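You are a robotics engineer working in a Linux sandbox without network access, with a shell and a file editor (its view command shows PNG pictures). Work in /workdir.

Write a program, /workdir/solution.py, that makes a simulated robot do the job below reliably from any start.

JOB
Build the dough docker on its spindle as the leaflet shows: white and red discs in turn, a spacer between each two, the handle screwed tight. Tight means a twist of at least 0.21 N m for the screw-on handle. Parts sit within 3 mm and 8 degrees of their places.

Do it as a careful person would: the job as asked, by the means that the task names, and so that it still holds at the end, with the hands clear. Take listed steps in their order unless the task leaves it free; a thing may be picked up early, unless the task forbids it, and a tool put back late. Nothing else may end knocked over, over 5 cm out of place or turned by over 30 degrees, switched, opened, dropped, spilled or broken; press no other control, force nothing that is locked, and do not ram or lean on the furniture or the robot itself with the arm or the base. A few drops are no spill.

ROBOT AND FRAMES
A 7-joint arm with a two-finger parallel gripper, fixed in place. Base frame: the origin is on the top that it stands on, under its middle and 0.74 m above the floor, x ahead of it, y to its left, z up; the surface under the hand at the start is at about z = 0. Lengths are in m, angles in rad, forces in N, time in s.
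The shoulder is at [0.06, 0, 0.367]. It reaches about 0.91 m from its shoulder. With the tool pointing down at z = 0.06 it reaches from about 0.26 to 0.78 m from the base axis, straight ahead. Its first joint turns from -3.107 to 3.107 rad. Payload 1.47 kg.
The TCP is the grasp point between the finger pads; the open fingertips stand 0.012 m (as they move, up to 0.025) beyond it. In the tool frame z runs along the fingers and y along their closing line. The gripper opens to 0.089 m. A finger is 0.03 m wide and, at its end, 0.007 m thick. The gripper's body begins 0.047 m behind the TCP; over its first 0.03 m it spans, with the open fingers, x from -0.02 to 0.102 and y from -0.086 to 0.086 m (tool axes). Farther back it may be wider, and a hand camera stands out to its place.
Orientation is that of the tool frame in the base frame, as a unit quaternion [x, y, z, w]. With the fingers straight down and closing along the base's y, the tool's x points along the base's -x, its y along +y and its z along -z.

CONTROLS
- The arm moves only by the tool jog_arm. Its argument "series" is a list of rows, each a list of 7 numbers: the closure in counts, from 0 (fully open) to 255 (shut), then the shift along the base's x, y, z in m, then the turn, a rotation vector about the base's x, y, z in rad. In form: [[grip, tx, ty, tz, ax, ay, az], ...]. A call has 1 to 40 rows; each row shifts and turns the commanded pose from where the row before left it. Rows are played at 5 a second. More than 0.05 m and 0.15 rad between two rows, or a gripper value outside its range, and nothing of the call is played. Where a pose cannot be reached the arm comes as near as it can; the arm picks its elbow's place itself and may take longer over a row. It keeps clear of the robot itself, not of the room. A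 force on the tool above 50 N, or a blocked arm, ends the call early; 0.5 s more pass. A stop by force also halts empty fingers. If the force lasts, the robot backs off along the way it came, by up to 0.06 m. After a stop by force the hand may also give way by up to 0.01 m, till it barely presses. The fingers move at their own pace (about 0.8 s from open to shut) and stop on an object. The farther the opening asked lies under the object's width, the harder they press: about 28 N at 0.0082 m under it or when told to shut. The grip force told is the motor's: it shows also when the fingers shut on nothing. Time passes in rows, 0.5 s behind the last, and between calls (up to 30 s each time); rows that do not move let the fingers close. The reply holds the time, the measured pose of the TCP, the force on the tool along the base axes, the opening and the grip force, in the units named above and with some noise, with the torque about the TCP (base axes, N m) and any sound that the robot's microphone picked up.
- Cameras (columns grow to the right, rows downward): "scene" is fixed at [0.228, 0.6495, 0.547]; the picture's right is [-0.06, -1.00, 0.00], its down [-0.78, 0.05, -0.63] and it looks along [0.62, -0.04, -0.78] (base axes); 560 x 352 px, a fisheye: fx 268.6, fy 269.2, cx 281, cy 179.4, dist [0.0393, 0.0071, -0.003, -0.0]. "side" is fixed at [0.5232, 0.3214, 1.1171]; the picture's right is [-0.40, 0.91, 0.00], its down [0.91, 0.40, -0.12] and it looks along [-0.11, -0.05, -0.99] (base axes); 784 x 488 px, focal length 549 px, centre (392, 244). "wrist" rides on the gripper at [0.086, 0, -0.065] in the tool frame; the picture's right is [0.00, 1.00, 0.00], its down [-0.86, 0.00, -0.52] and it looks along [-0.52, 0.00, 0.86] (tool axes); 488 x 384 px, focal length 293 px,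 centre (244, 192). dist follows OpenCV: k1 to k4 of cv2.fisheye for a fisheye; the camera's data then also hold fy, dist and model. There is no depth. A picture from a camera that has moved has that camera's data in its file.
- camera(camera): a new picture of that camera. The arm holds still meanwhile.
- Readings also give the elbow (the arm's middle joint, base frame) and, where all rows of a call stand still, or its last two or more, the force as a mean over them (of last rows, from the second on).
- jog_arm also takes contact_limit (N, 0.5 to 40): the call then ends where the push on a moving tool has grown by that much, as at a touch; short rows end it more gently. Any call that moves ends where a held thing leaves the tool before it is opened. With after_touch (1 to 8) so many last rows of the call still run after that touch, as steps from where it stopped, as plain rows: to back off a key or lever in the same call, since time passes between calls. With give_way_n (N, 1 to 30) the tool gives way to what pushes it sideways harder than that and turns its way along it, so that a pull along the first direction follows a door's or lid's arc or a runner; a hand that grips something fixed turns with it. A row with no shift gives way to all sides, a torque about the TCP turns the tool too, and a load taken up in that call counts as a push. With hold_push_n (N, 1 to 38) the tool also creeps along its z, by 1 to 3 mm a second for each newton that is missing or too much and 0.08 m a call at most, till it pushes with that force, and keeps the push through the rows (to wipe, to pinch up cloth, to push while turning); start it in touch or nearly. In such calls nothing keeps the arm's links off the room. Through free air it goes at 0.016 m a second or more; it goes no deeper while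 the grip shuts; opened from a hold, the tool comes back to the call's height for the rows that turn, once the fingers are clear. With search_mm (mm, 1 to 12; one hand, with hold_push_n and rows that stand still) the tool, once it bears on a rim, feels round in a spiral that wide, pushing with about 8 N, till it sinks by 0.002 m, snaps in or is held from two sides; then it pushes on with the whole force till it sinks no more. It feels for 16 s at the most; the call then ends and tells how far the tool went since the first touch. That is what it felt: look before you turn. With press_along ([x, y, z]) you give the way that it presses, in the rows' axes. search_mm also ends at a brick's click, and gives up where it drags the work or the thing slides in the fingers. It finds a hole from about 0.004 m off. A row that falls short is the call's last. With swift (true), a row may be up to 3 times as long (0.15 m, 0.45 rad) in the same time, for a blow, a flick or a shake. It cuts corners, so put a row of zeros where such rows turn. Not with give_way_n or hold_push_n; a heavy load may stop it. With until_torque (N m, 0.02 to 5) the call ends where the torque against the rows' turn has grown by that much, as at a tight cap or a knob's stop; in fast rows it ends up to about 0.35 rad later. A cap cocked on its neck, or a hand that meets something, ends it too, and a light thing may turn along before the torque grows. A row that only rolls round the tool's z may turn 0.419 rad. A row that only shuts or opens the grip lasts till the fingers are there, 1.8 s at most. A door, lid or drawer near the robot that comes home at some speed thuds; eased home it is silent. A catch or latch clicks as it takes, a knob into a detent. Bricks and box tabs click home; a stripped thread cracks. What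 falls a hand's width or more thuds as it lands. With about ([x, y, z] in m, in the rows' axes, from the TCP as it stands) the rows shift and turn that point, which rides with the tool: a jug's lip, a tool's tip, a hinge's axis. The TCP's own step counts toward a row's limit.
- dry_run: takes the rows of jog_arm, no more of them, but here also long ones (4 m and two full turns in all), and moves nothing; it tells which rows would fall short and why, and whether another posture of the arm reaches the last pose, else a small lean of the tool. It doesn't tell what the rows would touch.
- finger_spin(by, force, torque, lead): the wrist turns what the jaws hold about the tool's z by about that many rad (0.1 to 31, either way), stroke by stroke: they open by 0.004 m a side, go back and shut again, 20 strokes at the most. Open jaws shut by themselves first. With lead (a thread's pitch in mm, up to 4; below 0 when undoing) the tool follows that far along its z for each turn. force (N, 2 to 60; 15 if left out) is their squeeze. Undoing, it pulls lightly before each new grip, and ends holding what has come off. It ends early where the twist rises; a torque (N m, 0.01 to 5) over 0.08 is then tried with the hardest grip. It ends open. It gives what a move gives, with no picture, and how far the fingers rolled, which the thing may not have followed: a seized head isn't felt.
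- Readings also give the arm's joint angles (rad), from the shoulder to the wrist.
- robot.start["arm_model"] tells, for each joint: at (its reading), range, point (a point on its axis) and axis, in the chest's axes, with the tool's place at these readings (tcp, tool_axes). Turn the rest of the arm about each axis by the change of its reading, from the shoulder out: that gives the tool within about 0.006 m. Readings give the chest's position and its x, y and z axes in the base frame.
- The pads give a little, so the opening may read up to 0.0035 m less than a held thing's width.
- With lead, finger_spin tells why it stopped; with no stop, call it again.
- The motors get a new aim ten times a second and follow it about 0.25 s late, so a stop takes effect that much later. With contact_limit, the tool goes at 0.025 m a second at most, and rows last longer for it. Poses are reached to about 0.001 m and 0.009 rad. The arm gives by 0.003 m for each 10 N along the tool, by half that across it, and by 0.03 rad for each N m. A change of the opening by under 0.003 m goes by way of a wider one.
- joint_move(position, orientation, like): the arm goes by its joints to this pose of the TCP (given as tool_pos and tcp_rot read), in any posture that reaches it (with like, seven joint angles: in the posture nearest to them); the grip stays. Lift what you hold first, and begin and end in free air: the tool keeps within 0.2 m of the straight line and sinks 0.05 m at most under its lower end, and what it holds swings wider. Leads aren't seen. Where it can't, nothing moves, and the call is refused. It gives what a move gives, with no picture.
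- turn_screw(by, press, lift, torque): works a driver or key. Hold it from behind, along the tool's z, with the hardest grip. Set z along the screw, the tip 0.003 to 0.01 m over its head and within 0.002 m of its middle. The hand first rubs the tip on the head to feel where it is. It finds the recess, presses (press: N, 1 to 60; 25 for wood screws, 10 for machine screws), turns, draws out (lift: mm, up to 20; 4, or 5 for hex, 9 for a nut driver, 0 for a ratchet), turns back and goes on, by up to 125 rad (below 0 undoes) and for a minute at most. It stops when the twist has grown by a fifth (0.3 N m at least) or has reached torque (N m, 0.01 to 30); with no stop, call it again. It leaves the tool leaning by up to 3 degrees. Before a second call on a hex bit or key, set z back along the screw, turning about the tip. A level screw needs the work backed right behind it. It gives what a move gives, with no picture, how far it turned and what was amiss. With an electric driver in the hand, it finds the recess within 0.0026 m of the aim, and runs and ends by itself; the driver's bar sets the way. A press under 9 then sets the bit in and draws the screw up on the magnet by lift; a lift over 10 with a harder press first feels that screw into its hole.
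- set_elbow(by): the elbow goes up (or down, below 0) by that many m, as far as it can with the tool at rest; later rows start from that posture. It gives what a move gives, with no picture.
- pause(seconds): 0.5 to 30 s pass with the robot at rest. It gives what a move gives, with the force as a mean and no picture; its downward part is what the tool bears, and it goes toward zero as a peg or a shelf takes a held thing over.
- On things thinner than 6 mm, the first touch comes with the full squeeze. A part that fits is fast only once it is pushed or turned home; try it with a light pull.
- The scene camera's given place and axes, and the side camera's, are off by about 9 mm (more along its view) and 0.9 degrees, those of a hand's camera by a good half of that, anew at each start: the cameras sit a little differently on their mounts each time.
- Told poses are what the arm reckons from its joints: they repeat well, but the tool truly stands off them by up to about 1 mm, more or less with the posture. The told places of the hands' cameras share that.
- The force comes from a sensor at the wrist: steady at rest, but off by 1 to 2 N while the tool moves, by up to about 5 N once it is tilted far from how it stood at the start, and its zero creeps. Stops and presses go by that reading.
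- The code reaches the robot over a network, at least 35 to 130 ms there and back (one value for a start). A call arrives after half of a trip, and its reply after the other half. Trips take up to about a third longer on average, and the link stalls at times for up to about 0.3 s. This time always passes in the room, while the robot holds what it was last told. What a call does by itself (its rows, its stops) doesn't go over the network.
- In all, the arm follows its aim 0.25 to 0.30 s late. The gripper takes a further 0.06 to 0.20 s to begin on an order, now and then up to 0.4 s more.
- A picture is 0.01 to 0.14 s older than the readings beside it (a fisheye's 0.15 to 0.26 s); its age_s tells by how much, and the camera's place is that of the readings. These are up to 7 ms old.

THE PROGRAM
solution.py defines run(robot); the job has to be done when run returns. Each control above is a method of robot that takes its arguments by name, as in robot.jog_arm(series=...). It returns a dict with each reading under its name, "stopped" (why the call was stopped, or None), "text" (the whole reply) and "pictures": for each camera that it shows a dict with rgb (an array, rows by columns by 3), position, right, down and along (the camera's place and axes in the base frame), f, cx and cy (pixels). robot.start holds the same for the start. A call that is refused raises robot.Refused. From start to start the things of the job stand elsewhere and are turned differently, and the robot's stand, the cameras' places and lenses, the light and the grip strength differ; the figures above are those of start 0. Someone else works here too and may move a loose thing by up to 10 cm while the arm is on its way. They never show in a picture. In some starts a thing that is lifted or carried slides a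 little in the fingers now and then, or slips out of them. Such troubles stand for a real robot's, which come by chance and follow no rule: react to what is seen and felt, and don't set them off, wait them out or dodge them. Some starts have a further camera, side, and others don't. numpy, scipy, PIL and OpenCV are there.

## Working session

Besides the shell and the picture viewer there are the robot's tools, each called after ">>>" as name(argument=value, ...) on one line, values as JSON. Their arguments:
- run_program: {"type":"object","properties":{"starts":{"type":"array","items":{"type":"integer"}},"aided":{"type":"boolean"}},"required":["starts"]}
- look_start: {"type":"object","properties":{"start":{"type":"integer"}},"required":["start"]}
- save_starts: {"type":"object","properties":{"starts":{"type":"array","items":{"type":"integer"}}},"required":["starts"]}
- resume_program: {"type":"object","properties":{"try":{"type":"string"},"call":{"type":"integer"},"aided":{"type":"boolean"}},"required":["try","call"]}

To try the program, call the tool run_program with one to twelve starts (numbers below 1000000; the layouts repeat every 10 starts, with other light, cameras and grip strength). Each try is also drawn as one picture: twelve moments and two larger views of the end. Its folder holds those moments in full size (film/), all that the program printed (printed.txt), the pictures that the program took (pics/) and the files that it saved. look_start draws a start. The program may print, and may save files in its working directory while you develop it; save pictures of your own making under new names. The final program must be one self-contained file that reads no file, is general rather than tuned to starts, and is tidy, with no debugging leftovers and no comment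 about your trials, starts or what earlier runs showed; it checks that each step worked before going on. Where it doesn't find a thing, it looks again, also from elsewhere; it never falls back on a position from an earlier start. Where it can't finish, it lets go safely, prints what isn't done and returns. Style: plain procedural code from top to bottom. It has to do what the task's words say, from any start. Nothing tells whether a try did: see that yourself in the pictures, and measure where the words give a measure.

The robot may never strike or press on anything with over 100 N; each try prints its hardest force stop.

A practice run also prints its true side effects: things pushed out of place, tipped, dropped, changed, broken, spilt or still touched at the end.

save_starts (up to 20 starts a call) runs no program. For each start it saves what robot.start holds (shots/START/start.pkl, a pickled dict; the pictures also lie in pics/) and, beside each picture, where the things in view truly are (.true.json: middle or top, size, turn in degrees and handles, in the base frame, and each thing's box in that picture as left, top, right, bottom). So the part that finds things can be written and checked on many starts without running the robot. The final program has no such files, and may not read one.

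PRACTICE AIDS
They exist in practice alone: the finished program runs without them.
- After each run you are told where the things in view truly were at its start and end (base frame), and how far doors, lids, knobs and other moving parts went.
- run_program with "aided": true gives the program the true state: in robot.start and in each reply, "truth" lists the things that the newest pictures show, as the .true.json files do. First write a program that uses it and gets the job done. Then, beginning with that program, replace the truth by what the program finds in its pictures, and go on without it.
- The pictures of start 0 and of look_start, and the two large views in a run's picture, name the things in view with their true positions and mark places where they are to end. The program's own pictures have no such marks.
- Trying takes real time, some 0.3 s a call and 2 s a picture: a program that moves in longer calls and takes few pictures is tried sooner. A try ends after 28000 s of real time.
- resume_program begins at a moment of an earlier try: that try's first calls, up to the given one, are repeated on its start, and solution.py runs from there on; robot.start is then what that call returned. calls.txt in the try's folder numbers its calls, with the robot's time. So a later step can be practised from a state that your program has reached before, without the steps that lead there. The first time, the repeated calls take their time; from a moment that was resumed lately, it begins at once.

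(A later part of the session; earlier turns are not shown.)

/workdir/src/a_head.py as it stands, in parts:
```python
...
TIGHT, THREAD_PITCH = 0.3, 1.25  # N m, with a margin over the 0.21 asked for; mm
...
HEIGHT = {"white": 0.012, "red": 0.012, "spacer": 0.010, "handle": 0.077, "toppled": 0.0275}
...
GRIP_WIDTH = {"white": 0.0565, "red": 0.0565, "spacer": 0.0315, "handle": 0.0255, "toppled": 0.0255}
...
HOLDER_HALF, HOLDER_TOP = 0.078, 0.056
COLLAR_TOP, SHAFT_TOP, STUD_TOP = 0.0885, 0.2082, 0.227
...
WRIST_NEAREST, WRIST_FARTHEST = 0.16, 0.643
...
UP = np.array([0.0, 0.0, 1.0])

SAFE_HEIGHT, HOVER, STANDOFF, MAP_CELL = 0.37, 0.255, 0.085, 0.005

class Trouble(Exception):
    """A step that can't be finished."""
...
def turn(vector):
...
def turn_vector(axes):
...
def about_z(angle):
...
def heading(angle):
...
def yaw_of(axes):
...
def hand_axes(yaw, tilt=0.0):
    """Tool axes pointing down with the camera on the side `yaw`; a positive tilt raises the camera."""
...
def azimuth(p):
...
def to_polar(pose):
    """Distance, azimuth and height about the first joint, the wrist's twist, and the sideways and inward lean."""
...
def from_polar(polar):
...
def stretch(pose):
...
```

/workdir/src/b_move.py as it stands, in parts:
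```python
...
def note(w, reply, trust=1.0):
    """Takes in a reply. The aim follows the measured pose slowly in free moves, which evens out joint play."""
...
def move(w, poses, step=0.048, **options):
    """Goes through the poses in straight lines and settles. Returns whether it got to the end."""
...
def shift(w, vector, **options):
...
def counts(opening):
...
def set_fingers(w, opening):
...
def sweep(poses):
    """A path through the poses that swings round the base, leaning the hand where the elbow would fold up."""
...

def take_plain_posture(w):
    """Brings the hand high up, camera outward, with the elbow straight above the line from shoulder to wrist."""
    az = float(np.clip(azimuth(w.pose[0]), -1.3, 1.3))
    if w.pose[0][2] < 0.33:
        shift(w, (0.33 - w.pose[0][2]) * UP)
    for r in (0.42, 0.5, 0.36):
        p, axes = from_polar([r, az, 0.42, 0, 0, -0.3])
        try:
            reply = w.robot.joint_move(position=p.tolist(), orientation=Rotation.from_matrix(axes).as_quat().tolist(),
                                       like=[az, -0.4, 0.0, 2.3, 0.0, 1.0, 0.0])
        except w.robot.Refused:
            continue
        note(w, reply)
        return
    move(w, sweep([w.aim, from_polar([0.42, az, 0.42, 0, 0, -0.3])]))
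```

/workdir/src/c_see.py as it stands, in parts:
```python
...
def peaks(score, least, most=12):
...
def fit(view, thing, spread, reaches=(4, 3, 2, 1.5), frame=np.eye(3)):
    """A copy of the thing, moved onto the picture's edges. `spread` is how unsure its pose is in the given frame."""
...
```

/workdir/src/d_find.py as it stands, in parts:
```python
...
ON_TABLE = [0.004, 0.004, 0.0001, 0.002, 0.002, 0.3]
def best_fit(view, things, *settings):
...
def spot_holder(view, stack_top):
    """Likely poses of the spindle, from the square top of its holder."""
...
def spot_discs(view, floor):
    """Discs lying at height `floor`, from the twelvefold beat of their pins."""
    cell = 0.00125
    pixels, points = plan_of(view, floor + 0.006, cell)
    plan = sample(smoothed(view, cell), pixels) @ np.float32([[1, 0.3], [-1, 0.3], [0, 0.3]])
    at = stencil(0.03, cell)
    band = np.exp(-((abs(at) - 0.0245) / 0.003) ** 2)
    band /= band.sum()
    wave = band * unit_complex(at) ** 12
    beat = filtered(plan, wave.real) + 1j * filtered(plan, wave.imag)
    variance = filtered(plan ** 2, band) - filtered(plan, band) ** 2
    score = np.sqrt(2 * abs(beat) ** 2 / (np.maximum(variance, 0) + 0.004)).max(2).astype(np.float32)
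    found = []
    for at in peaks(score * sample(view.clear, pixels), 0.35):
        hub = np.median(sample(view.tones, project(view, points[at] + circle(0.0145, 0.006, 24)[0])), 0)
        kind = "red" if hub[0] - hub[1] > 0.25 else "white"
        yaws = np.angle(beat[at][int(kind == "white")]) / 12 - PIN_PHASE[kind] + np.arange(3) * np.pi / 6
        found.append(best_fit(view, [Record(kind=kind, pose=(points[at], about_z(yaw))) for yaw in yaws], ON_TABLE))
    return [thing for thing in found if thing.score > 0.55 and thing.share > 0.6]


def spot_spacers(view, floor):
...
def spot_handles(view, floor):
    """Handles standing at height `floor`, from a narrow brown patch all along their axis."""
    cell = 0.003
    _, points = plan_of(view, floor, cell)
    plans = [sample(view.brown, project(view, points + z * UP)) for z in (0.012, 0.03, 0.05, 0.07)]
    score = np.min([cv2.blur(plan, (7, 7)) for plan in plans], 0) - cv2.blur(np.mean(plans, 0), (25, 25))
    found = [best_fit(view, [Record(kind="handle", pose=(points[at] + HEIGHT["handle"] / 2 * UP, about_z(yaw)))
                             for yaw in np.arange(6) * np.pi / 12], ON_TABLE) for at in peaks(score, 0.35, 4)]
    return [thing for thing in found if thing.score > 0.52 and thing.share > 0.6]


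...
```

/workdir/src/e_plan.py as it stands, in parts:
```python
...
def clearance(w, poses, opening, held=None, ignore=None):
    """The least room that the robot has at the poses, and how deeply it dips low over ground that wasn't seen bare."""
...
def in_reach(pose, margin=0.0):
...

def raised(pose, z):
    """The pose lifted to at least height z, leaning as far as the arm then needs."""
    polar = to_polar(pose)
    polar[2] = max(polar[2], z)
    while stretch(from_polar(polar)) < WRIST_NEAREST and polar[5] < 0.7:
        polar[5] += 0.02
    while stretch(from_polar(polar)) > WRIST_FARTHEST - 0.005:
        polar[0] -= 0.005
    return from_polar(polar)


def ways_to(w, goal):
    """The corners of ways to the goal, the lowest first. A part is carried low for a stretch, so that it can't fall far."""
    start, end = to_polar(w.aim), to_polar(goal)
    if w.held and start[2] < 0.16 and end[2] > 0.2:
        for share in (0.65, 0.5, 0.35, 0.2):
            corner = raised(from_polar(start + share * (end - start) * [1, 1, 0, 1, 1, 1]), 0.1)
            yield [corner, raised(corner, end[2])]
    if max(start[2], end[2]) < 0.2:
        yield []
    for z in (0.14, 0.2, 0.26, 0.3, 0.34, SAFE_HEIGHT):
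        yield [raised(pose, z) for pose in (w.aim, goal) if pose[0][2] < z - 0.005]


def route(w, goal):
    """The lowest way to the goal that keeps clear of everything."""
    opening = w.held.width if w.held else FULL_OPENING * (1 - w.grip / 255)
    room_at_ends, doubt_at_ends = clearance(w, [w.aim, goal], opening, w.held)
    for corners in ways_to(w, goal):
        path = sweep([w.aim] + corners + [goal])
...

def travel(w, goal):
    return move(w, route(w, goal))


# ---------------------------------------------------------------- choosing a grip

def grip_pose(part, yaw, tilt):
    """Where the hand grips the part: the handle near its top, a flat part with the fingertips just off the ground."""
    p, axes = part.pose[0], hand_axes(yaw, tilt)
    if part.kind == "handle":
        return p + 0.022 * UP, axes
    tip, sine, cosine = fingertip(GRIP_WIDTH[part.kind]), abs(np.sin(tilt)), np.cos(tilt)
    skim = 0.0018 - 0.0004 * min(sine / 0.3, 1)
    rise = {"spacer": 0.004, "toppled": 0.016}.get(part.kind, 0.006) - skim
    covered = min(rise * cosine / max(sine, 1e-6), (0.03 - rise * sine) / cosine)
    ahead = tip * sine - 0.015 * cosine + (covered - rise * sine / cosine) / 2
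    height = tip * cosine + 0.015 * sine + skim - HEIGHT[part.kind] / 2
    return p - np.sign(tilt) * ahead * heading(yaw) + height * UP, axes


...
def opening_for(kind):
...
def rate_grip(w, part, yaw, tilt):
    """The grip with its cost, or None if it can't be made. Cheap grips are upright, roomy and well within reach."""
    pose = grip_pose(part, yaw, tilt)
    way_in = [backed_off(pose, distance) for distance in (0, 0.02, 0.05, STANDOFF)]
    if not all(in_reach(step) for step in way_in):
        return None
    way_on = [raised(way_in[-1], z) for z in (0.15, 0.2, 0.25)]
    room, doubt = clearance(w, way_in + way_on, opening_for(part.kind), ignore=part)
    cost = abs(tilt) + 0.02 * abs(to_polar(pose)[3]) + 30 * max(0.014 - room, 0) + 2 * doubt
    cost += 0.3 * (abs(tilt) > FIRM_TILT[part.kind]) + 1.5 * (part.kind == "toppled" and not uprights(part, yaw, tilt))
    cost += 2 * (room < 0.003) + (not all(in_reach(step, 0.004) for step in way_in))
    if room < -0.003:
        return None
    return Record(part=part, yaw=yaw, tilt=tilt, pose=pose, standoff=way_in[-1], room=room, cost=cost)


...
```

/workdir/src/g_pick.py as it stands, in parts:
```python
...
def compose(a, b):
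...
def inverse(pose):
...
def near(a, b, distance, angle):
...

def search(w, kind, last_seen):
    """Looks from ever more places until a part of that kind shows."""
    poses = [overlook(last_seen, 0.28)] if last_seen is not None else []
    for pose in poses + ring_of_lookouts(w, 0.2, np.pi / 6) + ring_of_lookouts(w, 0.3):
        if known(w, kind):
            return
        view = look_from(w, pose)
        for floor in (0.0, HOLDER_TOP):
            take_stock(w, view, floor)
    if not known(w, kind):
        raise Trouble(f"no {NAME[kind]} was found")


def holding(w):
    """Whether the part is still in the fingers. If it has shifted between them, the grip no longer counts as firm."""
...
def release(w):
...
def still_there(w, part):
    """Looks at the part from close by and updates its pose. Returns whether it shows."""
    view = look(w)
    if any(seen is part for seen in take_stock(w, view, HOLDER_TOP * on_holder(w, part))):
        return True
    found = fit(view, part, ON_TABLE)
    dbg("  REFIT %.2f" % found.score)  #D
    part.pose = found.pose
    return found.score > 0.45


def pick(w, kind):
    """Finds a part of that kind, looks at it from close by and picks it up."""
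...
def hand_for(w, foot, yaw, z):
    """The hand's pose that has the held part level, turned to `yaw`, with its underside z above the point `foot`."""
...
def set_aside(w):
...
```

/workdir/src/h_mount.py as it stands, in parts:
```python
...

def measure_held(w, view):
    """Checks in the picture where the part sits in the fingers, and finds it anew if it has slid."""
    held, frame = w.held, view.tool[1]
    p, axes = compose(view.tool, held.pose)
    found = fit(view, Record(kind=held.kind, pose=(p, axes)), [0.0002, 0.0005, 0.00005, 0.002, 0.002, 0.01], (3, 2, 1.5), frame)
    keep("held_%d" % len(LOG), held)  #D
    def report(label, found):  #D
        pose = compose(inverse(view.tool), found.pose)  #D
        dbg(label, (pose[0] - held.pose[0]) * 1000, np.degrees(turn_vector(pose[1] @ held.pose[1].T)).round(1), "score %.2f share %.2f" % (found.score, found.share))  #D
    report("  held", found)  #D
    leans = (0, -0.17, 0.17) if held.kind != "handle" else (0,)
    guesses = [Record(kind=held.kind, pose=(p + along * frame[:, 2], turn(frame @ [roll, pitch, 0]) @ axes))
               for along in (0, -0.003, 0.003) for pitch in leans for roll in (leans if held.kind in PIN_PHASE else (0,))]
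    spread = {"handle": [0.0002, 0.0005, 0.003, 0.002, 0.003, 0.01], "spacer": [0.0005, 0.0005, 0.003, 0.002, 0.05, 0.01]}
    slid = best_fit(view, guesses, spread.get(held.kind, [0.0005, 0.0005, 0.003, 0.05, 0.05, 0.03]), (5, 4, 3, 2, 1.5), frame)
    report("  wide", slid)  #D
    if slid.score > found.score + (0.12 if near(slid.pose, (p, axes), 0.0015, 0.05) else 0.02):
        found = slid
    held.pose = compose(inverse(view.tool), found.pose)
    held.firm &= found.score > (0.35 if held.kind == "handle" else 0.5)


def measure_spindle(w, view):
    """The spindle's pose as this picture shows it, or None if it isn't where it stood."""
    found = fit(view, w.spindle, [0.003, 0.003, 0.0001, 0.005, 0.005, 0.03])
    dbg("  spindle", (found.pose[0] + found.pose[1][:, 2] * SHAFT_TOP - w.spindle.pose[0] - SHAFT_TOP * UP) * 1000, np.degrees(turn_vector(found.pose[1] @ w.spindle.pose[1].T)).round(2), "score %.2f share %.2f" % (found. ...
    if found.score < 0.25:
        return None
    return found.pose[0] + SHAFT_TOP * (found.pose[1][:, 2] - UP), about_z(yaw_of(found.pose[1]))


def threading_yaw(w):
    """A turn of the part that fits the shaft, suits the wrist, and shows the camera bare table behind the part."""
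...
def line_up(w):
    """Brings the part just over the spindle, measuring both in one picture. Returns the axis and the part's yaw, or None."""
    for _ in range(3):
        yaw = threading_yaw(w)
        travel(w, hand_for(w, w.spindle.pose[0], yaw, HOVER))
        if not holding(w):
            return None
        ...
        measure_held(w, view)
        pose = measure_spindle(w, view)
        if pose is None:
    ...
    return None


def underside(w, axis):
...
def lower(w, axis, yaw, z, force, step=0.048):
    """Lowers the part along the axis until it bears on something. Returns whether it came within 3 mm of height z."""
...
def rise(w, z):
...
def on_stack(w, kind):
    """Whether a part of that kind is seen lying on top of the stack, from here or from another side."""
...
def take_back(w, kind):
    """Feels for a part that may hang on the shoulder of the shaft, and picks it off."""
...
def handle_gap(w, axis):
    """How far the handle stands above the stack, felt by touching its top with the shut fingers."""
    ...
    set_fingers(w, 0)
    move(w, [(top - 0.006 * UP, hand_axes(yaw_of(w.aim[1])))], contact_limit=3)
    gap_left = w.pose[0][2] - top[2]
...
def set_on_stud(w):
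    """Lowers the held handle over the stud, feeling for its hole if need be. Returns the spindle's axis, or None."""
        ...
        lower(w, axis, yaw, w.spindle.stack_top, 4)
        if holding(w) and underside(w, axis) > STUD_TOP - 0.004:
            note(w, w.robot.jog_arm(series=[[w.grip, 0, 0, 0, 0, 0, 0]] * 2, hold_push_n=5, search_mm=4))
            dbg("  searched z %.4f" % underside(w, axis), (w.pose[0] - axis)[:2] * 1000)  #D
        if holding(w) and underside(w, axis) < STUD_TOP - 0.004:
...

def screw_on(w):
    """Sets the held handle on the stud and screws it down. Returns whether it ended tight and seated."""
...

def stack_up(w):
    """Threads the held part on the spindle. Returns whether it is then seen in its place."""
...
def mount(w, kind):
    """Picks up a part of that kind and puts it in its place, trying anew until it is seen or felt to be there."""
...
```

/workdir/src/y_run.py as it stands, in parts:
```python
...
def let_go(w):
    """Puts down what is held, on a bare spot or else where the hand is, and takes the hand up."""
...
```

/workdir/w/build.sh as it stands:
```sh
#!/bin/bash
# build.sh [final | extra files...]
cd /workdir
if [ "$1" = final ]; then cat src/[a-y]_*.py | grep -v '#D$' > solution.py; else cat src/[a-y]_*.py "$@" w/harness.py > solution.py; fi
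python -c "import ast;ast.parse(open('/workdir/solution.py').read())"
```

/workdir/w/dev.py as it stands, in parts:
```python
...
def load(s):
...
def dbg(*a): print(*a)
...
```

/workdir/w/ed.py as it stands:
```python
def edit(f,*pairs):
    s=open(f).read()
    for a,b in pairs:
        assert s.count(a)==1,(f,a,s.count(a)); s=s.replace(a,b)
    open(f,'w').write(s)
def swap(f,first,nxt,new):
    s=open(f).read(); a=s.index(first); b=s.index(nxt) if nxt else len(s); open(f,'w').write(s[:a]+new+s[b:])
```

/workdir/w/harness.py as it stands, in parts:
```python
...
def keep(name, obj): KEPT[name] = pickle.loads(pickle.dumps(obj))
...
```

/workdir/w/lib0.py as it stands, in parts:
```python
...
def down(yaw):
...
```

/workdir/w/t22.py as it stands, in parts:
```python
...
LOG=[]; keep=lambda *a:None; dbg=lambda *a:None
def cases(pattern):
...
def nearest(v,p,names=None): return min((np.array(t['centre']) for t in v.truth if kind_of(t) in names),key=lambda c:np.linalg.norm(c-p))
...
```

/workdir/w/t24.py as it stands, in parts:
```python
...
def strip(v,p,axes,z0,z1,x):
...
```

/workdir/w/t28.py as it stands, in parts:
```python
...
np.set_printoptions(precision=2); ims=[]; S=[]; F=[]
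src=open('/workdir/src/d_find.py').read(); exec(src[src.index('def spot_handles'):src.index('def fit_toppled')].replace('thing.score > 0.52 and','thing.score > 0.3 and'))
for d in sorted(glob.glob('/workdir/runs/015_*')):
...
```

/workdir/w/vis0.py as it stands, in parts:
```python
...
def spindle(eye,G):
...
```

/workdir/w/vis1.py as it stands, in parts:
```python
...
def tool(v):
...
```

View /workdir/w/a.png

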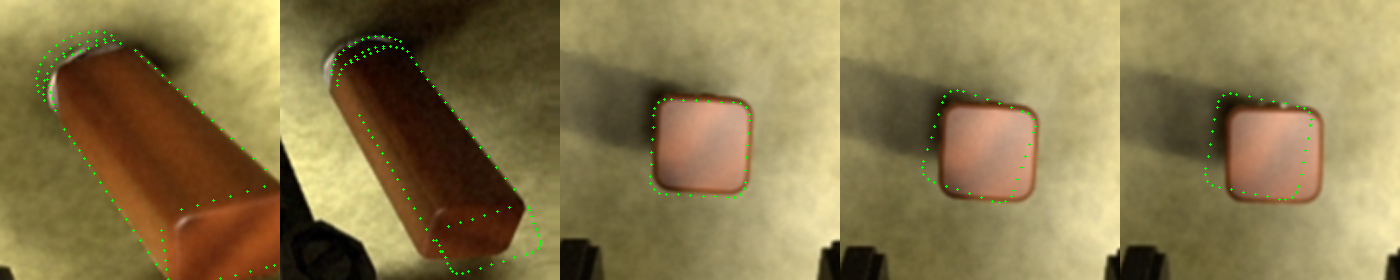

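```bash
cd /workdir && cat > w/e8.py <<'E'
exec(open('/workdir/w/ed.py').read())
edit('src/d_find.py',('''    found = [best_fit(view, [Record(kind="handle", pose=(points[at] + HEIGHT["handle"] / 2 * UP, about_z(yaw)))
                             for yaw in np.arange(6) * np.pi / 12], ON_TABLE) for at in peaks(score, 0.35, 4)]
    return [thing for thing in found if thing.score > 0.52 and thing.share > 0.6]
''','''    found = []
    for at in peaks(score, 0.35, 4):
        middle = points[at] + HEIGHT["handle"] / 2 * UP
        guesses = [Record(kind="handle", pose=(middle, about_z(yaw))) for yaw in np.arange(6) * np.pi / 12]
        found.append(best_fit(view, guesses, ON_TABLE))
        if found[-1].score < 0.55 and np.linalg.norm(middle - view.eye) < 0.3:
            found.append(best_fit(view, guesses, ON_TABLE, (10, 8, 6, 4, 3, 2, 1.5)))
    return [thing for thing in found if thing.score > 0.47 and thing.share > 0.6]
'''))
edit('src/g_pick.py',('return found.score > 0.45','return found.score > 0.4'),
('''        search(w, kind, last_seen)
''','''        if abs(w.reading["joint angles"][2]) > 0.25:
            take_plain_posture(w)
        search(w, kind, last_seen)
'''))
swap('src/h_mount.py','def measure_held','def measure_spindle','''def measure_held(w, view):
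    """Checks in the picture where the part sits in the fingers, and finds it anew if it has slid."""
    held, frame = w.held, view.tool[1]
    p, axes = compose(view.tool, held.pose)
    long, ring = held.kind == "handle", held.kind == "spacer"
    spread = [0.0007 if long else 0.0002, 0.0005, 0.00005, 0.002, 0.002, 0.01]
    found = best_fit(view, [Record(kind=held.kind, pose=(p + aside * frame[:, 0], axes))
                            for aside in ((-0.001, 0, 0.001) if long else (0,))], spread, (3, 2, 1.5), frame)
    keep("held_%d" % len(LOG), held)  #D
    def report(label, found):  #D
        pose = compose(inverse(view.tool), found.pose)  #D
        dbg(label, (pose[0] - held.pose[0]) * 1000, np.degrees(turn_vector(pose[1] @ held.pose[1].T)).round(1), "score %.2f share %.2f" % (found.score, found.share))  #D
    report("  held", found)  #D
    leans = (0,) if long else (0, -0.17, 0.17)
    guesses = [Record(kind=held.kind, pose=(p + along * frame[:, 2], turn(frame @ [roll, pitch, 0]) @ axes))
               for along in (0, -0.003, 0.003) for pitch in leans for roll in ((0,) if ring else leans)]
    spread = {"handle": [0.0003, 0.0005, 0.003, 0.002, 0.003, 0.01], "spacer": [0.0005, 0.0005, 0.003, 0.002, 0.05, 0.01]}
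    slid = best_fit(view, guesses, spread.get(held.kind, [0.0005, 0.0005, 0.003, 0.05, 0.05, 0.03]), (5, 4, 3, 2, 1.5), frame)
    report("  wide", slid)  #D
    if slid.score > found.score + (0.15 if near(slid.pose, (p, axes), 0.002 if long else 0.0015, 0.05) else 0.03):
        found = slid
    held.pose = compose(inverse(view.tool), found.pose)
    held.firm &= found.score > (0.35 if long else 0.5)


''')
edit('src/h_mount.py',('''        if holding(w) and underside(w, axis) > STUD_TOP - 0.004:
''','''        if holding(w) and underside(w, axis) > STUD_TOP - 0.004:
            w.held.pose = w.held.pose[0] + [0, 0, underside(w, axis) - STUD_TOP], w.held.pose[1]
'''))
swap('src/b_move.py','def take_plain_posture',None,'''def raised(pose, z):
    """The pose lifted to at least height z, leaning as far as the arm then needs."""
    polar = to_polar(pose)
    polar[2] = max(polar[2], z)
    while stretch(from_polar(polar)) < WRIST_NEAREST and polar[5] < 0.7:
        polar[5] += 0.02
    while stretch(from_polar(polar)) > WRIST_FARTHEST - 0.005:
        polar[0] -= 0.005
    return from_polar(polar)


def take_plain_posture(w):
    """Brings the hand high up, camera outward, with the elbow straight above the line from shoulder to wrist."""
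    az = float(np.clip(azimuth(w.aim[0]), -1.3, 1.3))
    for _ in range(2):
        if w.aim[0][2] > 0.32 or move(w, sweep([w.aim, raised(w.aim, 0.33)])):
            break
        shift(w, 0.04 * (heading(azimuth(w.aim[0])) + UP), contact_limit=10)
    for r in (0.42, 0.5, 0.36) if w.aim[0][2] > 0.3 else ():
        p, axes = from_polar([r, az, 0.42, 0, 0, -0.3])
        try:
            reply = w.robot.joint_move(position=p.tolist(), orientation=Rotation.from_matrix(axes).as_quat().tolist(),
                                       like=[az, -0.4, 0.0, 2.3, 0.0, 1.0, 0.0])
        except w.robot.Refused:
            continue
        note(w, reply)
        return
    move(w, sweep([w.aim, from_polar([0.42, az, 0.42, 0, 0, -0.3])]))
''')
swap('src/e_plan.py','def raised(','def ways_to','')
edit('src/e_plan.py',('''def travel(w, goal):
    return move(w, route(w, goal))
''','''def travel(w, goal):
    """Goes to the goal. If the arm gets stuck on the way, it unfolds and tries once more from above."""
    if not move(w, route(w, goal)) and "left the tool" not in (w.reading["stopped"] or ""):
        take_plain_posture(w)
        move(w, route(w, goal))
'''),
('''    cost += 2 * (room < 0.003) + (not all(in_reach(step, 0.004) for step in way_in))
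''','''    cost += 2 * (room < 0.003) + (not all(in_reach(step, 0.004) for step in way_in))
    cost += 15 * max(WRIST_NEAREST + 0.02 - min(map(stretch, way_in)), 0)
'''))
E
python w/e8.py; sed -i "s/thing.score > 0.52 and','thing.score > 0.3 and/thing.score > 0.47 and','thing.score > 0.3 and/" w/t28.py; python w/t28.py; grep -n "travel(" src/*.py | cut -c1-120; cat > w/t29.py <<'E'
__name__='x'; exec(open('/workdir/w/t22.py').read())
np.set_printoptions(precision=1); R={}
for e in cases('01[35]_*'):
    v=e.v; k=e.h.kind; w=Record(held=Record(**vars(e.h))); prior=compose(v.tool,w.held.pose)[0]; measure_held(w,v); p=compose(v.tool,w.held.pose)[0]; t=nearest(v,p,['white','red','spacer','handle'])
    d=(p-t)@v.tool[1]*1000; R.setdefault(k,[]).append(d)
    if abs(d).max()>1.7 or np.linalg.norm(p-prior)>0.0016: print(e.d,e.i,k,'err',d,'moved',(p-prior)@v.tool[1]*1000,w.held.firm)
for k,r in R.items(): print(k,np.mean(r,0).round(2).tolist(),np.std(r,0).round(2).tolist())
E
python w/t29.py
```

```text
low 015_start13 38 0.39 0.91 [ 2.59 -4.28 -0.5 ] 0.78 0.19
low 015_start13 38 0.5 0.91 [ 0.36 -1.86 -0.52] 0.78 0.19
low 015_start20 70 0.38 0.8 [-4.01 -3.97 -0.5 ] 0.53 0.24
low 015_start25 211 0.49 1.0 [-0.54  0.22 -0.51] 0.94 0.19
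low 015_start25 211 0.41 1.0 [ 0.58  0.93 -0.51] 0.89 0.19
low 015_start25 211 0.34 1.0 [-2.52  2.58 -0.5 ] 0.83 0.19
low 015_start25 211 0.41 1.0 [ 0.58  0.93 -0.51] 0.89 0.19
low 015_start25 216 0.32 1.0 [-4.03  3.25 -0.5 ] 0.75 0.19
low 015_start25 216 0.47 1.0 [ 0.47  1.01 -0.5 ] 0.87 0.19
low 015_start25 221 0.47 1.0 [ 0.64  1.01 -0.5 ] 0.86 0.19
low 015_start25 226 0.4 1.0 [ 0.9   0.7  -0.51] 0.87 0.19
low 015_start25 231 0.47 1.0 [ 0.5   1.04 -0.5 ] 0.86 0.19
54 [0.38 0.55 0.64] [np.float64(0.3)]
src/e_plan.py:118:def travel(w, goal):
src/f_survey.py:23:    travel(w, pose)
src/g_pick.py:103:        travel(w, planned.standoff)
src/g_pick.py:140:    travel(w, above)
src/h_mount.py:56:        travel(w, hand_for(w, w.spindle.pose[0], yaw, HOVER))
013_start12 29 white err [0.3 0.2 0.8] moved [ 0.1  0.4 -3.6] True
013_start12 73 red err [ 0.8 -0.3  0.6] moved [ 0.2  0.3 -3.8] True
013_start12 132 white err [0.7 0.8 0.1] moved [ 0.2  0.3 -3.2] True
013_start12 223 spacer err [0.9 0.5 0.3] moved [ 0.7 -0.  -1.5] True
013_start14 29 white err [ 0.4  0.6 -0.2] moved [ 0.   0.2 -1.7] True
013_start15 103 spacer err [0.6 0.4 0. ] moved [-0.7 -0.1 -4. ] True
013_start15 135 spacer err [ 5.6  0.1 -1.5] moved [ 0.5 -0.1  0. ] False
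015_start13 194 red err [ 1.8  0.6 -0.4] moved [0.8 0.2 0.1] True
015_start17 134 red err [-0.2 -0.1  0.3] moved [-0.2 -0.1 -1.8] True
015_start18 229 handle err [ 1.5  0.7 -2.5] moved [-1.  -0.1  0. ] True
015_start18 236 handle err [ 0.7 -0.2 -3. ] moved [-1.  -0.2  0. ] True
white [0.08, 0.05, 0.31] [0.6, 0.6, 0.58]
spacer [0.34, 0.15, 0.15] [0.87, 0.53, 0.56]
red [0.06, 0.26, 0.56] [0.85, 0.55, 0.62]
handle [0.87, 0.18, -0.65] [0.37, 0.6, 0.96]
```

```bash
cd /workdir && cat > w/e8.py <<'E'
exec(open('/workdir/w/ed.py').read())
edit('src/d_find.py',('thing.score > 0.47 and thing.share > 0.6','thing.score > 0.44 and thing.share > 0.6'))
edit('src/g_pick.py',('return found.score > 0.4','return found.score > 0.36'))
swap('src/h_mount.py','def screw_on','def stack_up','''def spin(w, axis, way, torque):
    """Centres the hand over the spindle and turns the handle by some strokes: down (1) or up (-1)."""
    move(w, [(np.r_[axis[:2], w.aim[0][2]], hand_axes(yaw_of(w.aim[1])))])
    note(w, w.robot.finger_spin(by=31 * way, force=20, torque=torque, lead=THREAD_PITCH * way))
    w.grip = counts(w.reading["width"])
    dbg("  spun off", (w.pose[0] - axis) * 1000, w.pose[1][:, 2])  #D
    return w.reading["stopped"] or ""


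def unscrew(w, axis, gap_left):
    """Takes the handle off again; it stands `gap_left` above the stack."""
    height = w.spindle.stack_top + gap_left + HEIGHT["handle"] / 2 + HANDLE_GRIP
    set_fingers(w, 0.055)
    move(w, [(axis + height * UP, hand_axes(yaw_of(w.aim[1])))], contact_limit=4)
    for _ in range(6):
        spin(w, axis, -1, 3 * TIGHT)
        if w.reading["width"] < GRIP_WIDTH["handle"] + 0.003:
            w.held = Record(kind="handle", pose=(HANDLE_GRIP * UP, hand_axes(0)), width=set_fingers(w, 0), firm=False)
            if shift(w, 0.03 * UP, contact_limit=6) or not holding(w):
                return
            release(w)
    raise Trouble("the handle neither seats nor comes off")


def screw_on(w):
    """Sets the held handle on the stud and screws it down. Returns whether it ended tight and seated."""
    axis = set_on_stud(w)
    if axis is None:
        return False
    w.held = None
    tight = any("torque asked" in spin(w, axis, 1, TIGHT) for _ in range(6))
    gap_left = handle_gap(w, axis)
    if tight and abs(gap_left) < 0.003:
        return True
    if gap_left > -0.003:
        unscrew(w, axis, gap_left)
    return False


''')
edit('src/e_plan.py',('return p + 0.022 * UP, axes','return p + HANDLE_GRIP * UP, axes'))
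edit('src/a_head.py',('SAFE_HEIGHT, HOVER, STANDOFF, MAP_CELL = 0.37, 0.255, 0.085, 0.005','SAFE_HEIGHT, HOVER, STANDOFF, HANDLE_GRIP, MAP_CELL = 0.37, 0.255, 0.085, 0.022, 0.005'))
edit('src/h_mount.py',('''    move(w, [(top - 0.006 * UP, hand_axes(yaw_of(w.aim[1])))], contact_limit=3)''','''    move(w, [(top - 0.008 * UP, hand_axes(yaw_of(w.aim[1])))], contact_limit=3)'''))
E
python w/e8.py; python w/resume.py 015_start13; tail -2 runs/015_start13/calls.txt | cut -c1-100; python w/resume.py 015_start13 $(python w/resume.py 015_start13 | grep -o "w_[0-9]*" | tail -1) 'w.parts=[]; unscrew(w, w.spindle.pose[0], 0.0); set_aside(w)' && w/build.sh w/r.py
```

```text
[('w_19', 0.0885), ('w_35', 0.1005), ('w_51', 0.1105), ('w_67', 0.1225), ('w_83', 0.1325), ('w_99', 0.1445), ('w_115', 0.1545), ('w_131', 0.1665), ('w_147', 0.1765), ('w_163', 0.1885), ('w_185', 0.1985), ('w_201', 0.2105)]
224 532.7 s jog_arm
225 533.8 s jog_arm
```

>>> resume_program(try="015_start13", call=225, aided=true)

```text
start 13: the program ran to its end; ended at 934 s after 38 calls; force stops 0; side effects: none; picture: runs/016_start13/film.png
truly, at the start (base frame, m): pin disc middle [0.407, -0.392, 0.006], turned 145.0 degrees; spacer ring middle [0.283, -0.246, 0.005], turned 159.0 degrees; pin disc middle [0.331, -0.5, 0.006], turned 135.0 degrees; spacer ring middle [0.211, -0.148, 0.005], turned 108.0 degrees; pin disc middle [0.353, -0.601, 0.006], turned -179.0 degrees; spacer ring middle [0.138, -0.199, 0.005], turned 153.0 degrees; pin disc middle [0.491, -0.441, 0.006], turned -155.0 degrees; spacer ring middle [0.133, -0.295, 0.005], turned 133.0 degrees; pin disc middle [0.535, -0.562, 0.006], turned -101.0 degrees; spacer ring middle [0.032, -0.313, 0.005], turned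 171.0 degrees; pin disc middle [0.446, -0.654, 0.006], turned -90.0 degrees; screw-on handle middle [-0.064, -0.295, 0.039], turned 103.0 degrees; docker spindle middle [0.212, -0.396, 0.12], turned 135.0 degrees; leaflet middle [0.119, -0.624, 0.133], turned 143.0 degrees; corn starch tin middle [-0.311, -0.353, 0.064], turned 125.0 degrees; granite holder middle [0.212, -0.396, 0.028], turned 135.0 degrees
truly, at the end (base frame, m): pin disc middle [0.212, -0.396, 0.095], turned 134.0 degrees; spacer ring middle [0.212, -0.396, 0.128], turned 157.0 degrees; pin disc middle [0.212, -0.396, 0.117], turned 135.0 degrees; spacer ring middle [0.212, -0.396, 0.194], turned 108.0 degrees; pin disc middle [0.212, -0.396, 0.139], turned 45.0 degrees; spacer ring middle [0.211, -0.396, 0.172], turned 176.0 degrees; pin disc middle [0.212, -0.396, 0.161], turned -136.0 degrees; spacer ring middle [0.211, -0.397, 0.15], turned 111.0 degrees; pin disc middle [0.212, -0.396, 0.183], turned 134.0 degrees; spacer ring middle [0.212, -0.396, 0.106], turned -150.0 degrees; pin disc middle [0.212, -0.396, 0.205], turned -136.0 degrees; screw-on handle middle [0.212, -0.396, 0.249], turned -9.0 degrees; docker spindle middle [0.212, -0.396, 0.12], turned 135.0 degrees; granite holder middle [0.212, -0.396, 0.028], turned 135.0 degrees; leaflet middle [0.119, -0.624, 0.133], turned 143.0 degrees
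Done
calls 38 real s 1938 clock 933.5
```

```bash
cd /workdir; grep -v "changed by as much\|route" runs/016_start13/dbg.txt | cut -c1-260
```

```text
[4]    ! finger_spin [0.2113, -0.3958, 0.2737] 0.0392 [0.3, 0.8, 0.0] ['fingers rolled: -17.104', 'strokes: 6']
[4]   spun off [ -0.4612   1.1688 273.5825] [ 0.005  -0.0163 -0.9999]
[6]    ! finger_spin [0.2115, -0.3963, 0.2767] 0.0392 [0.1, 0.9, 0.2] ['fingers rolled: -15.708', 'strokes: 6']
[6]   spun off [ -0.2612   0.6688 276.5825] [ 0.0116  0.0014 -0.9999]
[8]    ! finger_spin [0.2122, -0.3973, 0.2826] 0.0259 [0.3, 1.0, -0.8] ['fingers rolled: -9.425', 'strokes: 4', 'stopped: it has come off its thread and is still held']
[8]   spun off [  0.4388  -0.3312 282.4825] [ 0.  0. -1.]
[10]   set aside at [ 0.3005 -0.5057  0.0585]
[17] pick handle [ 0.3005 -0.5057  0.0385] twist -0.62 tilt 0.00 room 0.027 cost 0.01
[19]   TOPPLED [ 0.524  -0.4005  0.0137] -48 [0.27, 0.42, 0.46, 0.42, 0.31, 0.42, 0.44, 0.46]
[21]   at grip: off [ 0.0409 -0.0066 -0.0799] [0.3, 0.9, -0.1]
[22]   closed 0.0259 [0.4, 0.9, 0.0]
[25]   held [-0.57    0.0054  0.008 ] [ 0.  -0.1 -0. ] score 0.65 share 0.51
[25]   wide [-0.0857  0.0926 -0.938 ] [ 0. -0. -0.] score 0.68 share 0.51
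[25]   spindle [ 0.0103 -0.0875  0.0069] [-0.08  0.22 -0.02] score 0.76 share 1.00
[27]   down z 0.2180 of 0.2105 off [ 0.2484 -0.5039] [0.3, 1.1, 0.5] 0.0259
[30]    ! finger_spin [0.2114, -0.3964, 0.2749] 0.0389 [-0.1, 0.7, -0.2] ['fingers rolled: 18.85', 'strokes: 7']
[30]   spun off [ -0.3784   0.6289 274.8133] [-0.0037  0.0015 -1.    ]
[32]    ! finger_spin [0.2121, -0.3958, 0.2723] 0.0392 [0.2, 0.6, 0.1] ['fingers rolled: 15.533', 'strokes: 6']
[32]   spun off [  0.3216   1.2289 272.2133] [-0.0069 -0.0083 -0.9999]
[34]    ! finger_spin [0.2125, -0.3969, 0.2712] 0.0392 [0.0, 0.3, -0.1] ['fingers rolled: 4.171', 'strokes: 4', 'stopped: the twist at the wrist rose to the torque asked for']
[34]   spun off [  0.7216   0.1289 271.1133] [ 0.0002  0.002  -1.    ]
[38]   gap 0.0005381277052368683
```

```bash
cd /workdir && cat runs/01[35]_*/dbg.txt | grep "  spindle" | grep -o "score [0-9.]*" | cut -d' ' -f2 | sort -n | awk '{a[NR]=$1} END{print NR,a[1],a[2],a[3],a[5],a[10],a[int(NR/2)]}'; cat > w/t30.py <<'E'
__name__='x'; exec(open('/workdir/w/t22.py').read())
rng=np.random.default_rng(0); S=[]; n=0; refound=[]
for e in cases('015_*'):
    n+=1
    for _ in range(12):
        d=rng.uniform(0.006,0.1)*heading(rng.uniform(0,7)); g=Record(**{**vars(e.sp),'stack_top':e.top}); g.pose=(g.pose[0]+d,g.pose[1]); f=fit(e.v,g,[0.003,0.003,0.0001,0.005,0.005,0.03])
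        if np.linalg.norm(f.pose[0]-e.sp.pose[0])>0.003: S.append(f.score)
    if n%4==0: refound.append(len(spot_holder(e.v,e.top)))
print(len(S),np.percentile(S,[50,80,90,95,99,100]).round(2),refound)
E
python w/t30.py
```

```text
154 0.00 0.46 0.47 0.49 0.54 0.67
886 [0.17 0.23 0.28 0.32 0.39 0.53] [1, 0, 1, 1, 1, 1, 1, 0, 1, 1, 1, 1, 1, 1, 1, 1, 1, 0]
```

```bash
cd /workdir && cat > w/e8.py <<'E'
exec(open('/workdir/w/ed.py').read())
edit('src/h_mount.py',('def measure_spindle(w, view):','def measure_spindle(w, view, least):'),('if found.score < 0.25:','if found.score < least:'),
('''    for _ in range(3):
        yaw = threading_yaw(w)''','''    for least in (0.42, 0.3, 0.25):
        yaw = threading_yaw(w)'''),('pose = measure_spindle(w, view)','pose = measure_spindle(w, view, least)'))
E
python w/e8.py; cat > w/s2.py <<'E'

def get_firm(w, kind):
    for _ in range(5):
        pick(w, kind)
        if holding(w) and w.held.firm: return
        if holding(w): set_aside(w)
    raise Trouble("no firm grip")
def put_on_holder(w, kind, u, v):
    get_firm(w, kind)
    spot = w.spindle.pose[0] + w.spindle.pose[1] @ [u, v, 0]
    side = np.arctan2(*(spot - w.spindle.pose[0])[1::-1])
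    p, axes = hand_for(w, spot, 0, HOLDER_TOP + 0.003)
    best = max((hand_for(w, spot, y, HOLDER_TOP + 0.003) for y in np.arange(24) * np.pi / 12), key=lambda q: clearance(w, [q], opening_for(kind))[0] - (not in_reach(q)))
    dbg("SCEN holder room", clearance(w, [best], opening_for(kind))[0])
    travel(w, (best[0] + 0.22 * UP, best[1])); move(w, [best], contact_limit=5); release(w); shift(w, 0.22 * UP, contact_limit=8)
def scenario(w):
    get_firm(w, "white")
    axis, yaw = line_up(w)
    move(w, [hand_for(w, axis, yaw + 0.6, STUD_TOP + 0.01)])
    lower(w, axis, yaw + 0.6, SHAFT_TOP + 0.001, 3); release(w); rise(w, 0.28)
    dbg("SCEN hanging", on_stack(w, "white")); take_back(w, "white")
    if holding(w): set_aside(w)
    mount(w, "white")
    put_on_holder(w, "spacer", 0.055, 0.05); dbg("SCEN spacer on holder"); mount(w, "spacer")
    get_firm(w, "red"); let_go(w); dbg("SCEN let go")
    w.spindle.pose = w.spindle.pose[0] + [0.03, 0.04, 0], w.spindle.pose[1]; dbg("SCEN spindle moved")
    mount(w, "red")
    get_firm(w, "handle")
    p = w.spindle.pose[0] + [0.1, 0.17, 0.13]
    travel(w, (p, hand_axes(azimuth(p) + 0.7, -0.5))); release(w); note(w, w.robot.pause(seconds=2)); dbg("SCEN dropped")
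E
python w/resume.py 015_start13 w_147 'scenario(w)' && w/build.sh w/s2.py w/r.py
```

```text
(no output)
```

>>> resume_program(try="015_start13", call=147, aided=true)

```text
start 13: the program ran to its end; ended at 757 s after 193 calls; force stops 0; side effects: none; picture: runs/017_start13/film.png
truly, at the start (base frame, m): pin disc middle [0.407, -0.392, 0.006], turned 145.0 degrees; spacer ring middle [0.283, -0.246, 0.005], turned 159.0 degrees; pin disc middle [0.331, -0.5, 0.006], turned 135.0 degrees; spacer ring middle [0.211, -0.148, 0.005], turned 108.0 degrees; pin disc middle [0.353, -0.601, 0.006], turned -179.0 degrees; spacer ring middle [0.138, -0.199, 0.005], turned 153.0 degrees; pin disc middle [0.491, -0.441, 0.006], turned -155.0 degrees; spacer ring middle [0.133, -0.295, 0.005], turned 133.0 degrees; pin disc middle [0.535, -0.562, 0.006], turned -101.0 degrees; spacer ring middle [0.032, -0.313, 0.005], turned 171.0 degrees; pin disc middle [0.446, -0.654, 0.006], turned -90.0 degrees; screw-on handle middle [-0.064, -0.295, 0.039], turned 103.0 degrees; docker spindle middle [0.212, -0.396, 0.12], turned 135.0 degrees; leaflet middle [0.119, -0.624, 0.133], turned 143.0 degrees; corn starch tin middle [-0.311, -0.353, 0.064], turned 125.0 degrees; granite holder middle [0.212, -0.396, 0.028], turned 135.0 degrees
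truly, at the end (base frame, m): pin disc middle [0.212, -0.396, 0.095], turned 133.0 degrees; spacer ring middle [0.212, -0.396, 0.128], turned 156.0 degrees; pin disc middle [0.212, -0.396, 0.117], turned 133.0 degrees; spacer ring middle [0.212, -0.396, 0.194], turned -156.0 degrees; pin disc middle [0.212, -0.396, 0.139], turned 44.0 degrees; spacer ring middle [0.212, -0.397, 0.172], turned 176.0 degrees; pin disc middle [0.212, -0.396, 0.161], turned -137.0 degrees; spacer ring middle [0.211, -0.396, 0.15], turned 109.0 degrees; pin disc middle [0.212, -0.396, 0.183], turned 133.0 degrees; spacer ring middle [0.212, -0.396, 0.106], turned -152.0 degrees; pin disc middle [0.212, -0.396, 0.205], turned 133.0 degrees; screw-on handle middle [0.212, -0.396, 0.249], turned 85.0 degrees; docker spindle middle [0.212, -0.396, 0.12], turned 133.0 degrees; granite holder middle [0.212, -0.396, 0.028], turned 135.0 degrees; leaflet middle [0.119, -0.624, 0.133], turned 143.0 degrees
Done
calls 193 real s 1421 clock 756.8
```

```bash
cd /workdir && grep -v "changed by as much\|route\|at grip\|closed\|wide\|spun\|finger_spin\|  held" runs/017_start13/dbg.txt | sed 's/  */ /g' | cut -c1-150
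```

```text
[3] pick white [ 0.5349 -0.5637 0.006 ] twist -0.10 tilt 0.20 room 0.040 cost 0.20
[11] spindle [ 0.3395 0.2517 -0.0153] [-0.15 0.1 0.03] score 0.63 share 1.00
[14] down z 0.2093 of 0.2092 off [-0.3495 0.2256] [0.1, 1.0, 0.3] 0.0565
[17] stack [ 0.8469 -0.2321 -0.5958] score 0.28 share 1.00
[19] stack [-0.1278 0.0093 0.3946] score 0.26 share 1.00
[21] stack [-0.4349 -0.7087 1.2682] score 0.29 share 1.00
[21] SCEN hanging False
[24] TAKE BACK 0.058
[26] set aside at [ 0.3405 -0.4845 0.0194]
[32] pick white [ 0.3402 -0.4849 0.006 ] twist -0.13 tilt 0.00 room 0.038 cost 0.00
[35] pick white [ 0.3402 -0.4847 0.006 ] twist 0.20 tilt 0.00 room 0.039 cost 0.00
[43] spindle [ 0.3406 0.1875 -0.0096] [-0.39 0.06 -0.02] score 0.75 share 0.99
[45] down z 0.2113 of 0.2112 off [-0.0688 -0.0244] [0.2, 0.5, 0.1] 0.0565
[46] down z 0.1999 of 0.2002 off [ 0.1312 -0.1244] [0.4, 0.6, 0.1] 0.0565
[47] down z 0.1779 of 0.1775 off [-0.3688 0.3756] [0.2, 0.5, 0.3] 0.0565
[50] stack [-0.0475 -0.0519 -1.3016] score 0.63 share 1.00
[53] pick spacer [ 0.2107 -0.1498 0.005 ] twist -0.53 tilt -0.20 room 0.024 cost 0.22
[59] SCEN holder room 0.006255250828308799
[63] SCEN spacer on holder
[70] pick spacer [ 0.2149 -0.3232 0.061 ] twist 0.26 tilt 0.10 room 0.003 cost 0.43
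[78] spindle [ 0.3789 -0.2148 -0.0047] [ 0.02 0.03 -0.03] score 0.68 share 1.00
[80] down z 0.2113 of 0.2112 off [ 0.1969 -0.3929] [-0.2, 0.5, 0.1] 0.0317
[81] down z 0.2008 of 0.2002 off [0.3969 0.4071] [0.0, 0.6, 0.2] 0.0317
[82] down z 0.1892 of 0.1895 off [0.0969 0.1071] [0.0, 0.7, 0.2] 0.0317
[85] stack [ 0.6754 -0.3977 0.3908] score 0.75 share 1.00
[86] pick red [ 0.446 -0.6558 0.006 ] twist -0.01 tilt 0.28 room 0.040 cost 0.28
[92] set aside at [ 0.3807 -0.5551 0.0239]
[98] SCEN let go
[98] SCEN spindle moved
[99] pick red [ 0.3802 -0.5541 0.006 ] twist -0.01 tilt 0.00 room 0.039 cost 0.00
[107] spindle [ 0.8962 -1.8681 0.0017] [0.18 0.07 0.75] score 0.17 share 0.96
[111] spindle [ 0.0739 1.5345 -0.0248] [-0.23 -0.2 0.25] score 0.78 share 0.96
[113] down z 0.2111 of 0.2112 off [-0.2304 0.2748] [0.0, 0.8, -0.1] 0.0565
[114] down z 0.1998 of 0.2002 off [-0.0304 0.0748] [0.2, 0.5, -0.1] 0.0565
[115] down z 0.1999 of 0.1995 off [ 0.0696 -0.0252] [0.0, 0.6, 0.0] 0.0565
[118] stack [ 0.9447 1.1883 -2.0466] score 0.77 share 1.00
[121] pick handle [-0.0636 -0.2963 0.0385] twist 0.63 tilt 0.00 room 0.056 cost 0.01
[123] TOPPLED [-0.064 -0.2848 0.0138] -83 [0.35, 0.35, 0.33, 0.3, 0.19, 0.22, 0.23, 0.46]
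[123] TOPPLED [-0.1199 -0.1155 0.0138] -9 [0.17, 0.3, 0.47, 0.43, 0.15, 0.25, 0.23, 0.25]
[130] SCEN dropped
[134] TOPPLED [ 0.2799 -0.1108 0.0138] 135 [0.39, 0.53, 0.5, 0.52, 0.3, 0.33, 0.34, 0.37]
[134] TOPPLED [ 0.3488 -0.231 0.0138] 164 [0.73, 0.73, 0.73, 0.68, 0.4, 0.49, 0.53, 0.54]
[134] TOPPLED [ 0.3005 -0.1421 0.0697] 135 [0.59, 0.59, 0.61, 0.48, 0.33, 0.35, 0.4, 0.41]
[135] pick handle [ 0.3488 -0.231 0.0138] twist 0.39 tilt 0.00 room 0.036 cost 1.88
[137] TOPPLED [ 0.3481 -0.2306 0.0138] 163 [0.56, 0.42, 0.38, 0.41, 0.21, 0.24, 0.28, 0.35]
[137] REFIT 0.53
[143] pick handle [ 0.3481 -0.2306 0.0138] twist 0.38 tilt 0.00 room 0.036 cost 1.88
[145] TOPPLED [ 0.2914 -0.2261 0.0137] 164 [0.61, 0.63, 0.63, 0.63, 0.32, 0.36, 0.4, 0.37]
[145] REFIT 0.09
[145] GONE
[146] pick handle [ 0.2914 -0.2261 0.0137] twist 0.49 tilt 0.00 room 0.036 cost 1.84
[148] TOPPLED [ 0.2919 -0.2262 0.0137] 163 [0.36, 0.36, 0.55, 0.55, 0.33, 0.3, 0.36, 0.46]
[148] REFIT 0.54
[152] set aside at [ 0.2817 -0.2311 0.0247]
[158] pick handle [ 0.2812 -0.2312 0.0138] twist 1.02 tilt 0.90 room 0.003 cost 1.54
[160] TOPPLED [ 0.282 -0.2317 0.0137] 11 [0.26, 0.34, 0.54, 0.54, 0.36, 0.29, 0.39, 0.45]
[160] REFIT 0.46
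[164] set aside at [ 0.2762 -0.2434 0.0424]
[172] pick handle [ 0.262 -0.2482 0.0385] twist -0.36 tilt 0.00 room 0.028 cost 0.01
[174] TOPPLED [ 0.2564 -0.2393 0.0137] -69 [0.38, 0.37, 0.35, 0.37, 0.2, 0.27, 0.47, 0.48]
[180] spindle [ 0.9433 0.2763 -0.001 ] [ 0.05 0.36 -0.03] score 0.80 share 1.00
[182] down z 0.2182 of 0.2105 off [ 0.0749 -0.259 ] [0.3, 1.2, 0.7] 0.0259
[193] gap 0.0006103595679399221
```

```bash
cd /workdir && python - <<E
import pickle,numpy as np
L=pickle.load(open('/workdir/runs/017_start13/log.pkl','rb')); J=np.array([r['joint angles'] for n,k,r in L if 'joint angles' in r]); print(abs(J[:,2]).max(), J[:,3].max(), sum(n=='joint_move' for n,k,r in L))
E
w/build.sh final; cat > w/lint.py <<'E'
import ast,collections,builtins
s=open('/workdir/solution.py').read(); t=ast.parse(s)
loads=collections.Counter(n.id for n in ast.walk(t) if isinstance(n,ast.Name) and isinstance(n.ctx,ast.Load))
top=set()
for n in t.body:
    names=[n.name] if isinstance(n,(ast.FunctionDef,ast.ClassDef)) else [x.id for x in ast.walk(n) if isinstance(x,ast.Name) and isinstance(x.ctx,ast.Store)] if isinstance(n,ast.Assign) else [a.asname or a.name for a in n.names] if isinstance(n,(ast.Import,ast.ImportFrom)) else []
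    top|=set(names)
    for x in names:
        if not loads[x] and x!='run': print('unused global',x)
for f in t.body:
    if isinstance(f,ast.FunctionDef):
        st={n.id for n in ast.walk(f) if isinstance(n,ast.Name) and isinstance(n.ctx,ast.Store)}|{a.arg for g in ast.walk(f) if isinstance(g,(ast.FunctionDef,ast.Lambda)) for a in g.args.args+[x for x in (g.args.vararg,g.args.kwarg) if x]}|{g.name for g in ast.walk(f) if isinstance(g,(ast.FunctionDef,ast.ExceptHandler)) and g is not f and g.name}
        ld={n.id for n in ast.walk(f) if isinstance(n,ast.Name) and isinstance(n.ctx,ast.Load)}
        for x in st-ld-{'_'}: print('unused local',f.name,x)
        for x in ld-st-top-set(dir(builtins)): print('undefined',f.name,x)
        for x in st&top: print('shadow',f.name,x)
L=s.split('\n'); print(len(L),'lines; over 120:',sum(len(l)>120 for l in L),'max',max(map(len,L)))
for i,l in enumerate(L):
    if len(l)>124: print(i+1,len(l),l.strip()[:70])
E
python w/lint.py
```

```text
2.456 2.964 4
shadow rows_through shift
shadow view_of mount
shadow place_camera mount
shadow handle_outline lower
shadow grip_pose rise
shadow merge known
shadow calibrate mount
shadow map_table known
1390 lines; over 120: 21 max 130
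370 127 pieces.append((*upright(np.sign(normal) * (half - corner) + corner * n
377 126 shoulder, collar, holder = square(half, SHAFT_TOP, 6, 0.7), circle(0.0
575 128 wood = project(view, p + np.array([[x, y, 0.012] for x in np.linspace(
623 126 """Whether the stack or the leaflet stands between the camera and the 
641 130 return foot + across[:, None] * np.cross(UP, away) + up[:, None] * (np
719 126 distances = [beyond(abs(x) - 0.14, abs(y - 0.042) - 0.177, abs(z - 0.0
1155 126 slid = best_fit(view, guesses, spread.get(held.kind, [0.0005, 0.0005, 
1184 125 """Brings the part just over the spindle, measuring both in one pictur
```

```bash
cd /workdir && python - <<E
import pickle,numpy as np
np.set_printoptions(precision=2,suppress=True,linewidth=200)
L=pickle.load(open('/workdir/runs/017_start13/log.pkl','rb'))
last=9
for i,(n,k,r) in enumerate(L):
    if 'joint angles' in r and (abs(r['joint angles'][2]-last)>0.3 or n=='joint_move'):
        last=r['joint angles'][2]; print(i+1,n[:5],len(k.get('series',[])),np.array(r['tool_pos']),np.array(r['joint angles']),np.array(r['elbow']))
E
```

```text
1 jog_a 3 [ 0.21 -0.4   0.33] [ 0.49  0.42 -1.83  2.09  0.36  1.28 -0.71] [0.18 0.01 0.64]
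2 joint 0 [ 0.21 -0.39  0.42] [-1.17 -0.44 -0.03  2.29 -0.02  0.99  0.01] [0.03 0.07 0.66]
14 jog_a 2 [ 0.21 -0.4   0.24] [-0.89 -0.14 -0.33  2.54  0.02  0.54 -0.26] [ 0.05 -0.02  0.66]
36 jog_a 4 [ 0.34 -0.48  0.11] [-1.06  0.61  0.01  1.87 -0.01  0.66 -0.18] [ 0.16 -0.18  0.58]
42 jog_a 28 [ 0.21 -0.4   0.28] [-0.89 -0.09 -0.31  2.29 -0.04  0.94  2.48] [ 0.06 -0.03  0.66]
52 joint 0 [ 0.21 -0.39  0.42] [-1.17 -0.43 -0.03  2.29 -0.02  0.99  0.02] [0.03 0.07 0.66]
106 jog_a 23 [ 0.24 -0.36  0.28] [-0.72 -0.18 -0.37  2.36 -0.07  0.95  2.37] [ 0.05 -0.01  0.66]
120 joint 0 [ 0.21 -0.39  0.42] [-1.17 -0.44 -0.03  2.29 -0.02  0.99  0.02] [0.03 0.07 0.66]
122 jog_a 12 [-0.06 -0.3   0.15] [-1.42 -0.12 -0.58  2.78 -0.15  0.46 -0.53] [ 0.03 -0.01  0.66]
128 jog_a 21 [ 0.31 -0.23  0.13] [-0.81  0.28  0.22  2.33 -0.36  1.01 -0.28] [ 0.16 -0.09  0.63]
153 jog_a 20 [ 0.28 -0.23  0.09] [-0.61  0.14 -0.17  2.77  0.12  0.23  2.05] [ 0.13 -0.06  0.65]
159 jog_a 36 [ 0.21 -0.24  0.08] [ 0.01 -1.2  -2.19  2.75 -0.83  0.47 -1.52] [-0.22 -0.04  0.44]
171 joint 0 [ 0.34 -0.31  0.42] [-0.82 -0.43 -0.02  2.29 -0.01  0.99  0.01] [0.01 0.06 0.65]
185 finge 0 [ 0.21 -0.4   0.27] [-0.83 -0.09 -0.36  2.29 -0.05  0.93  2.76] [ 0.06 -0.03  0.66]
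```

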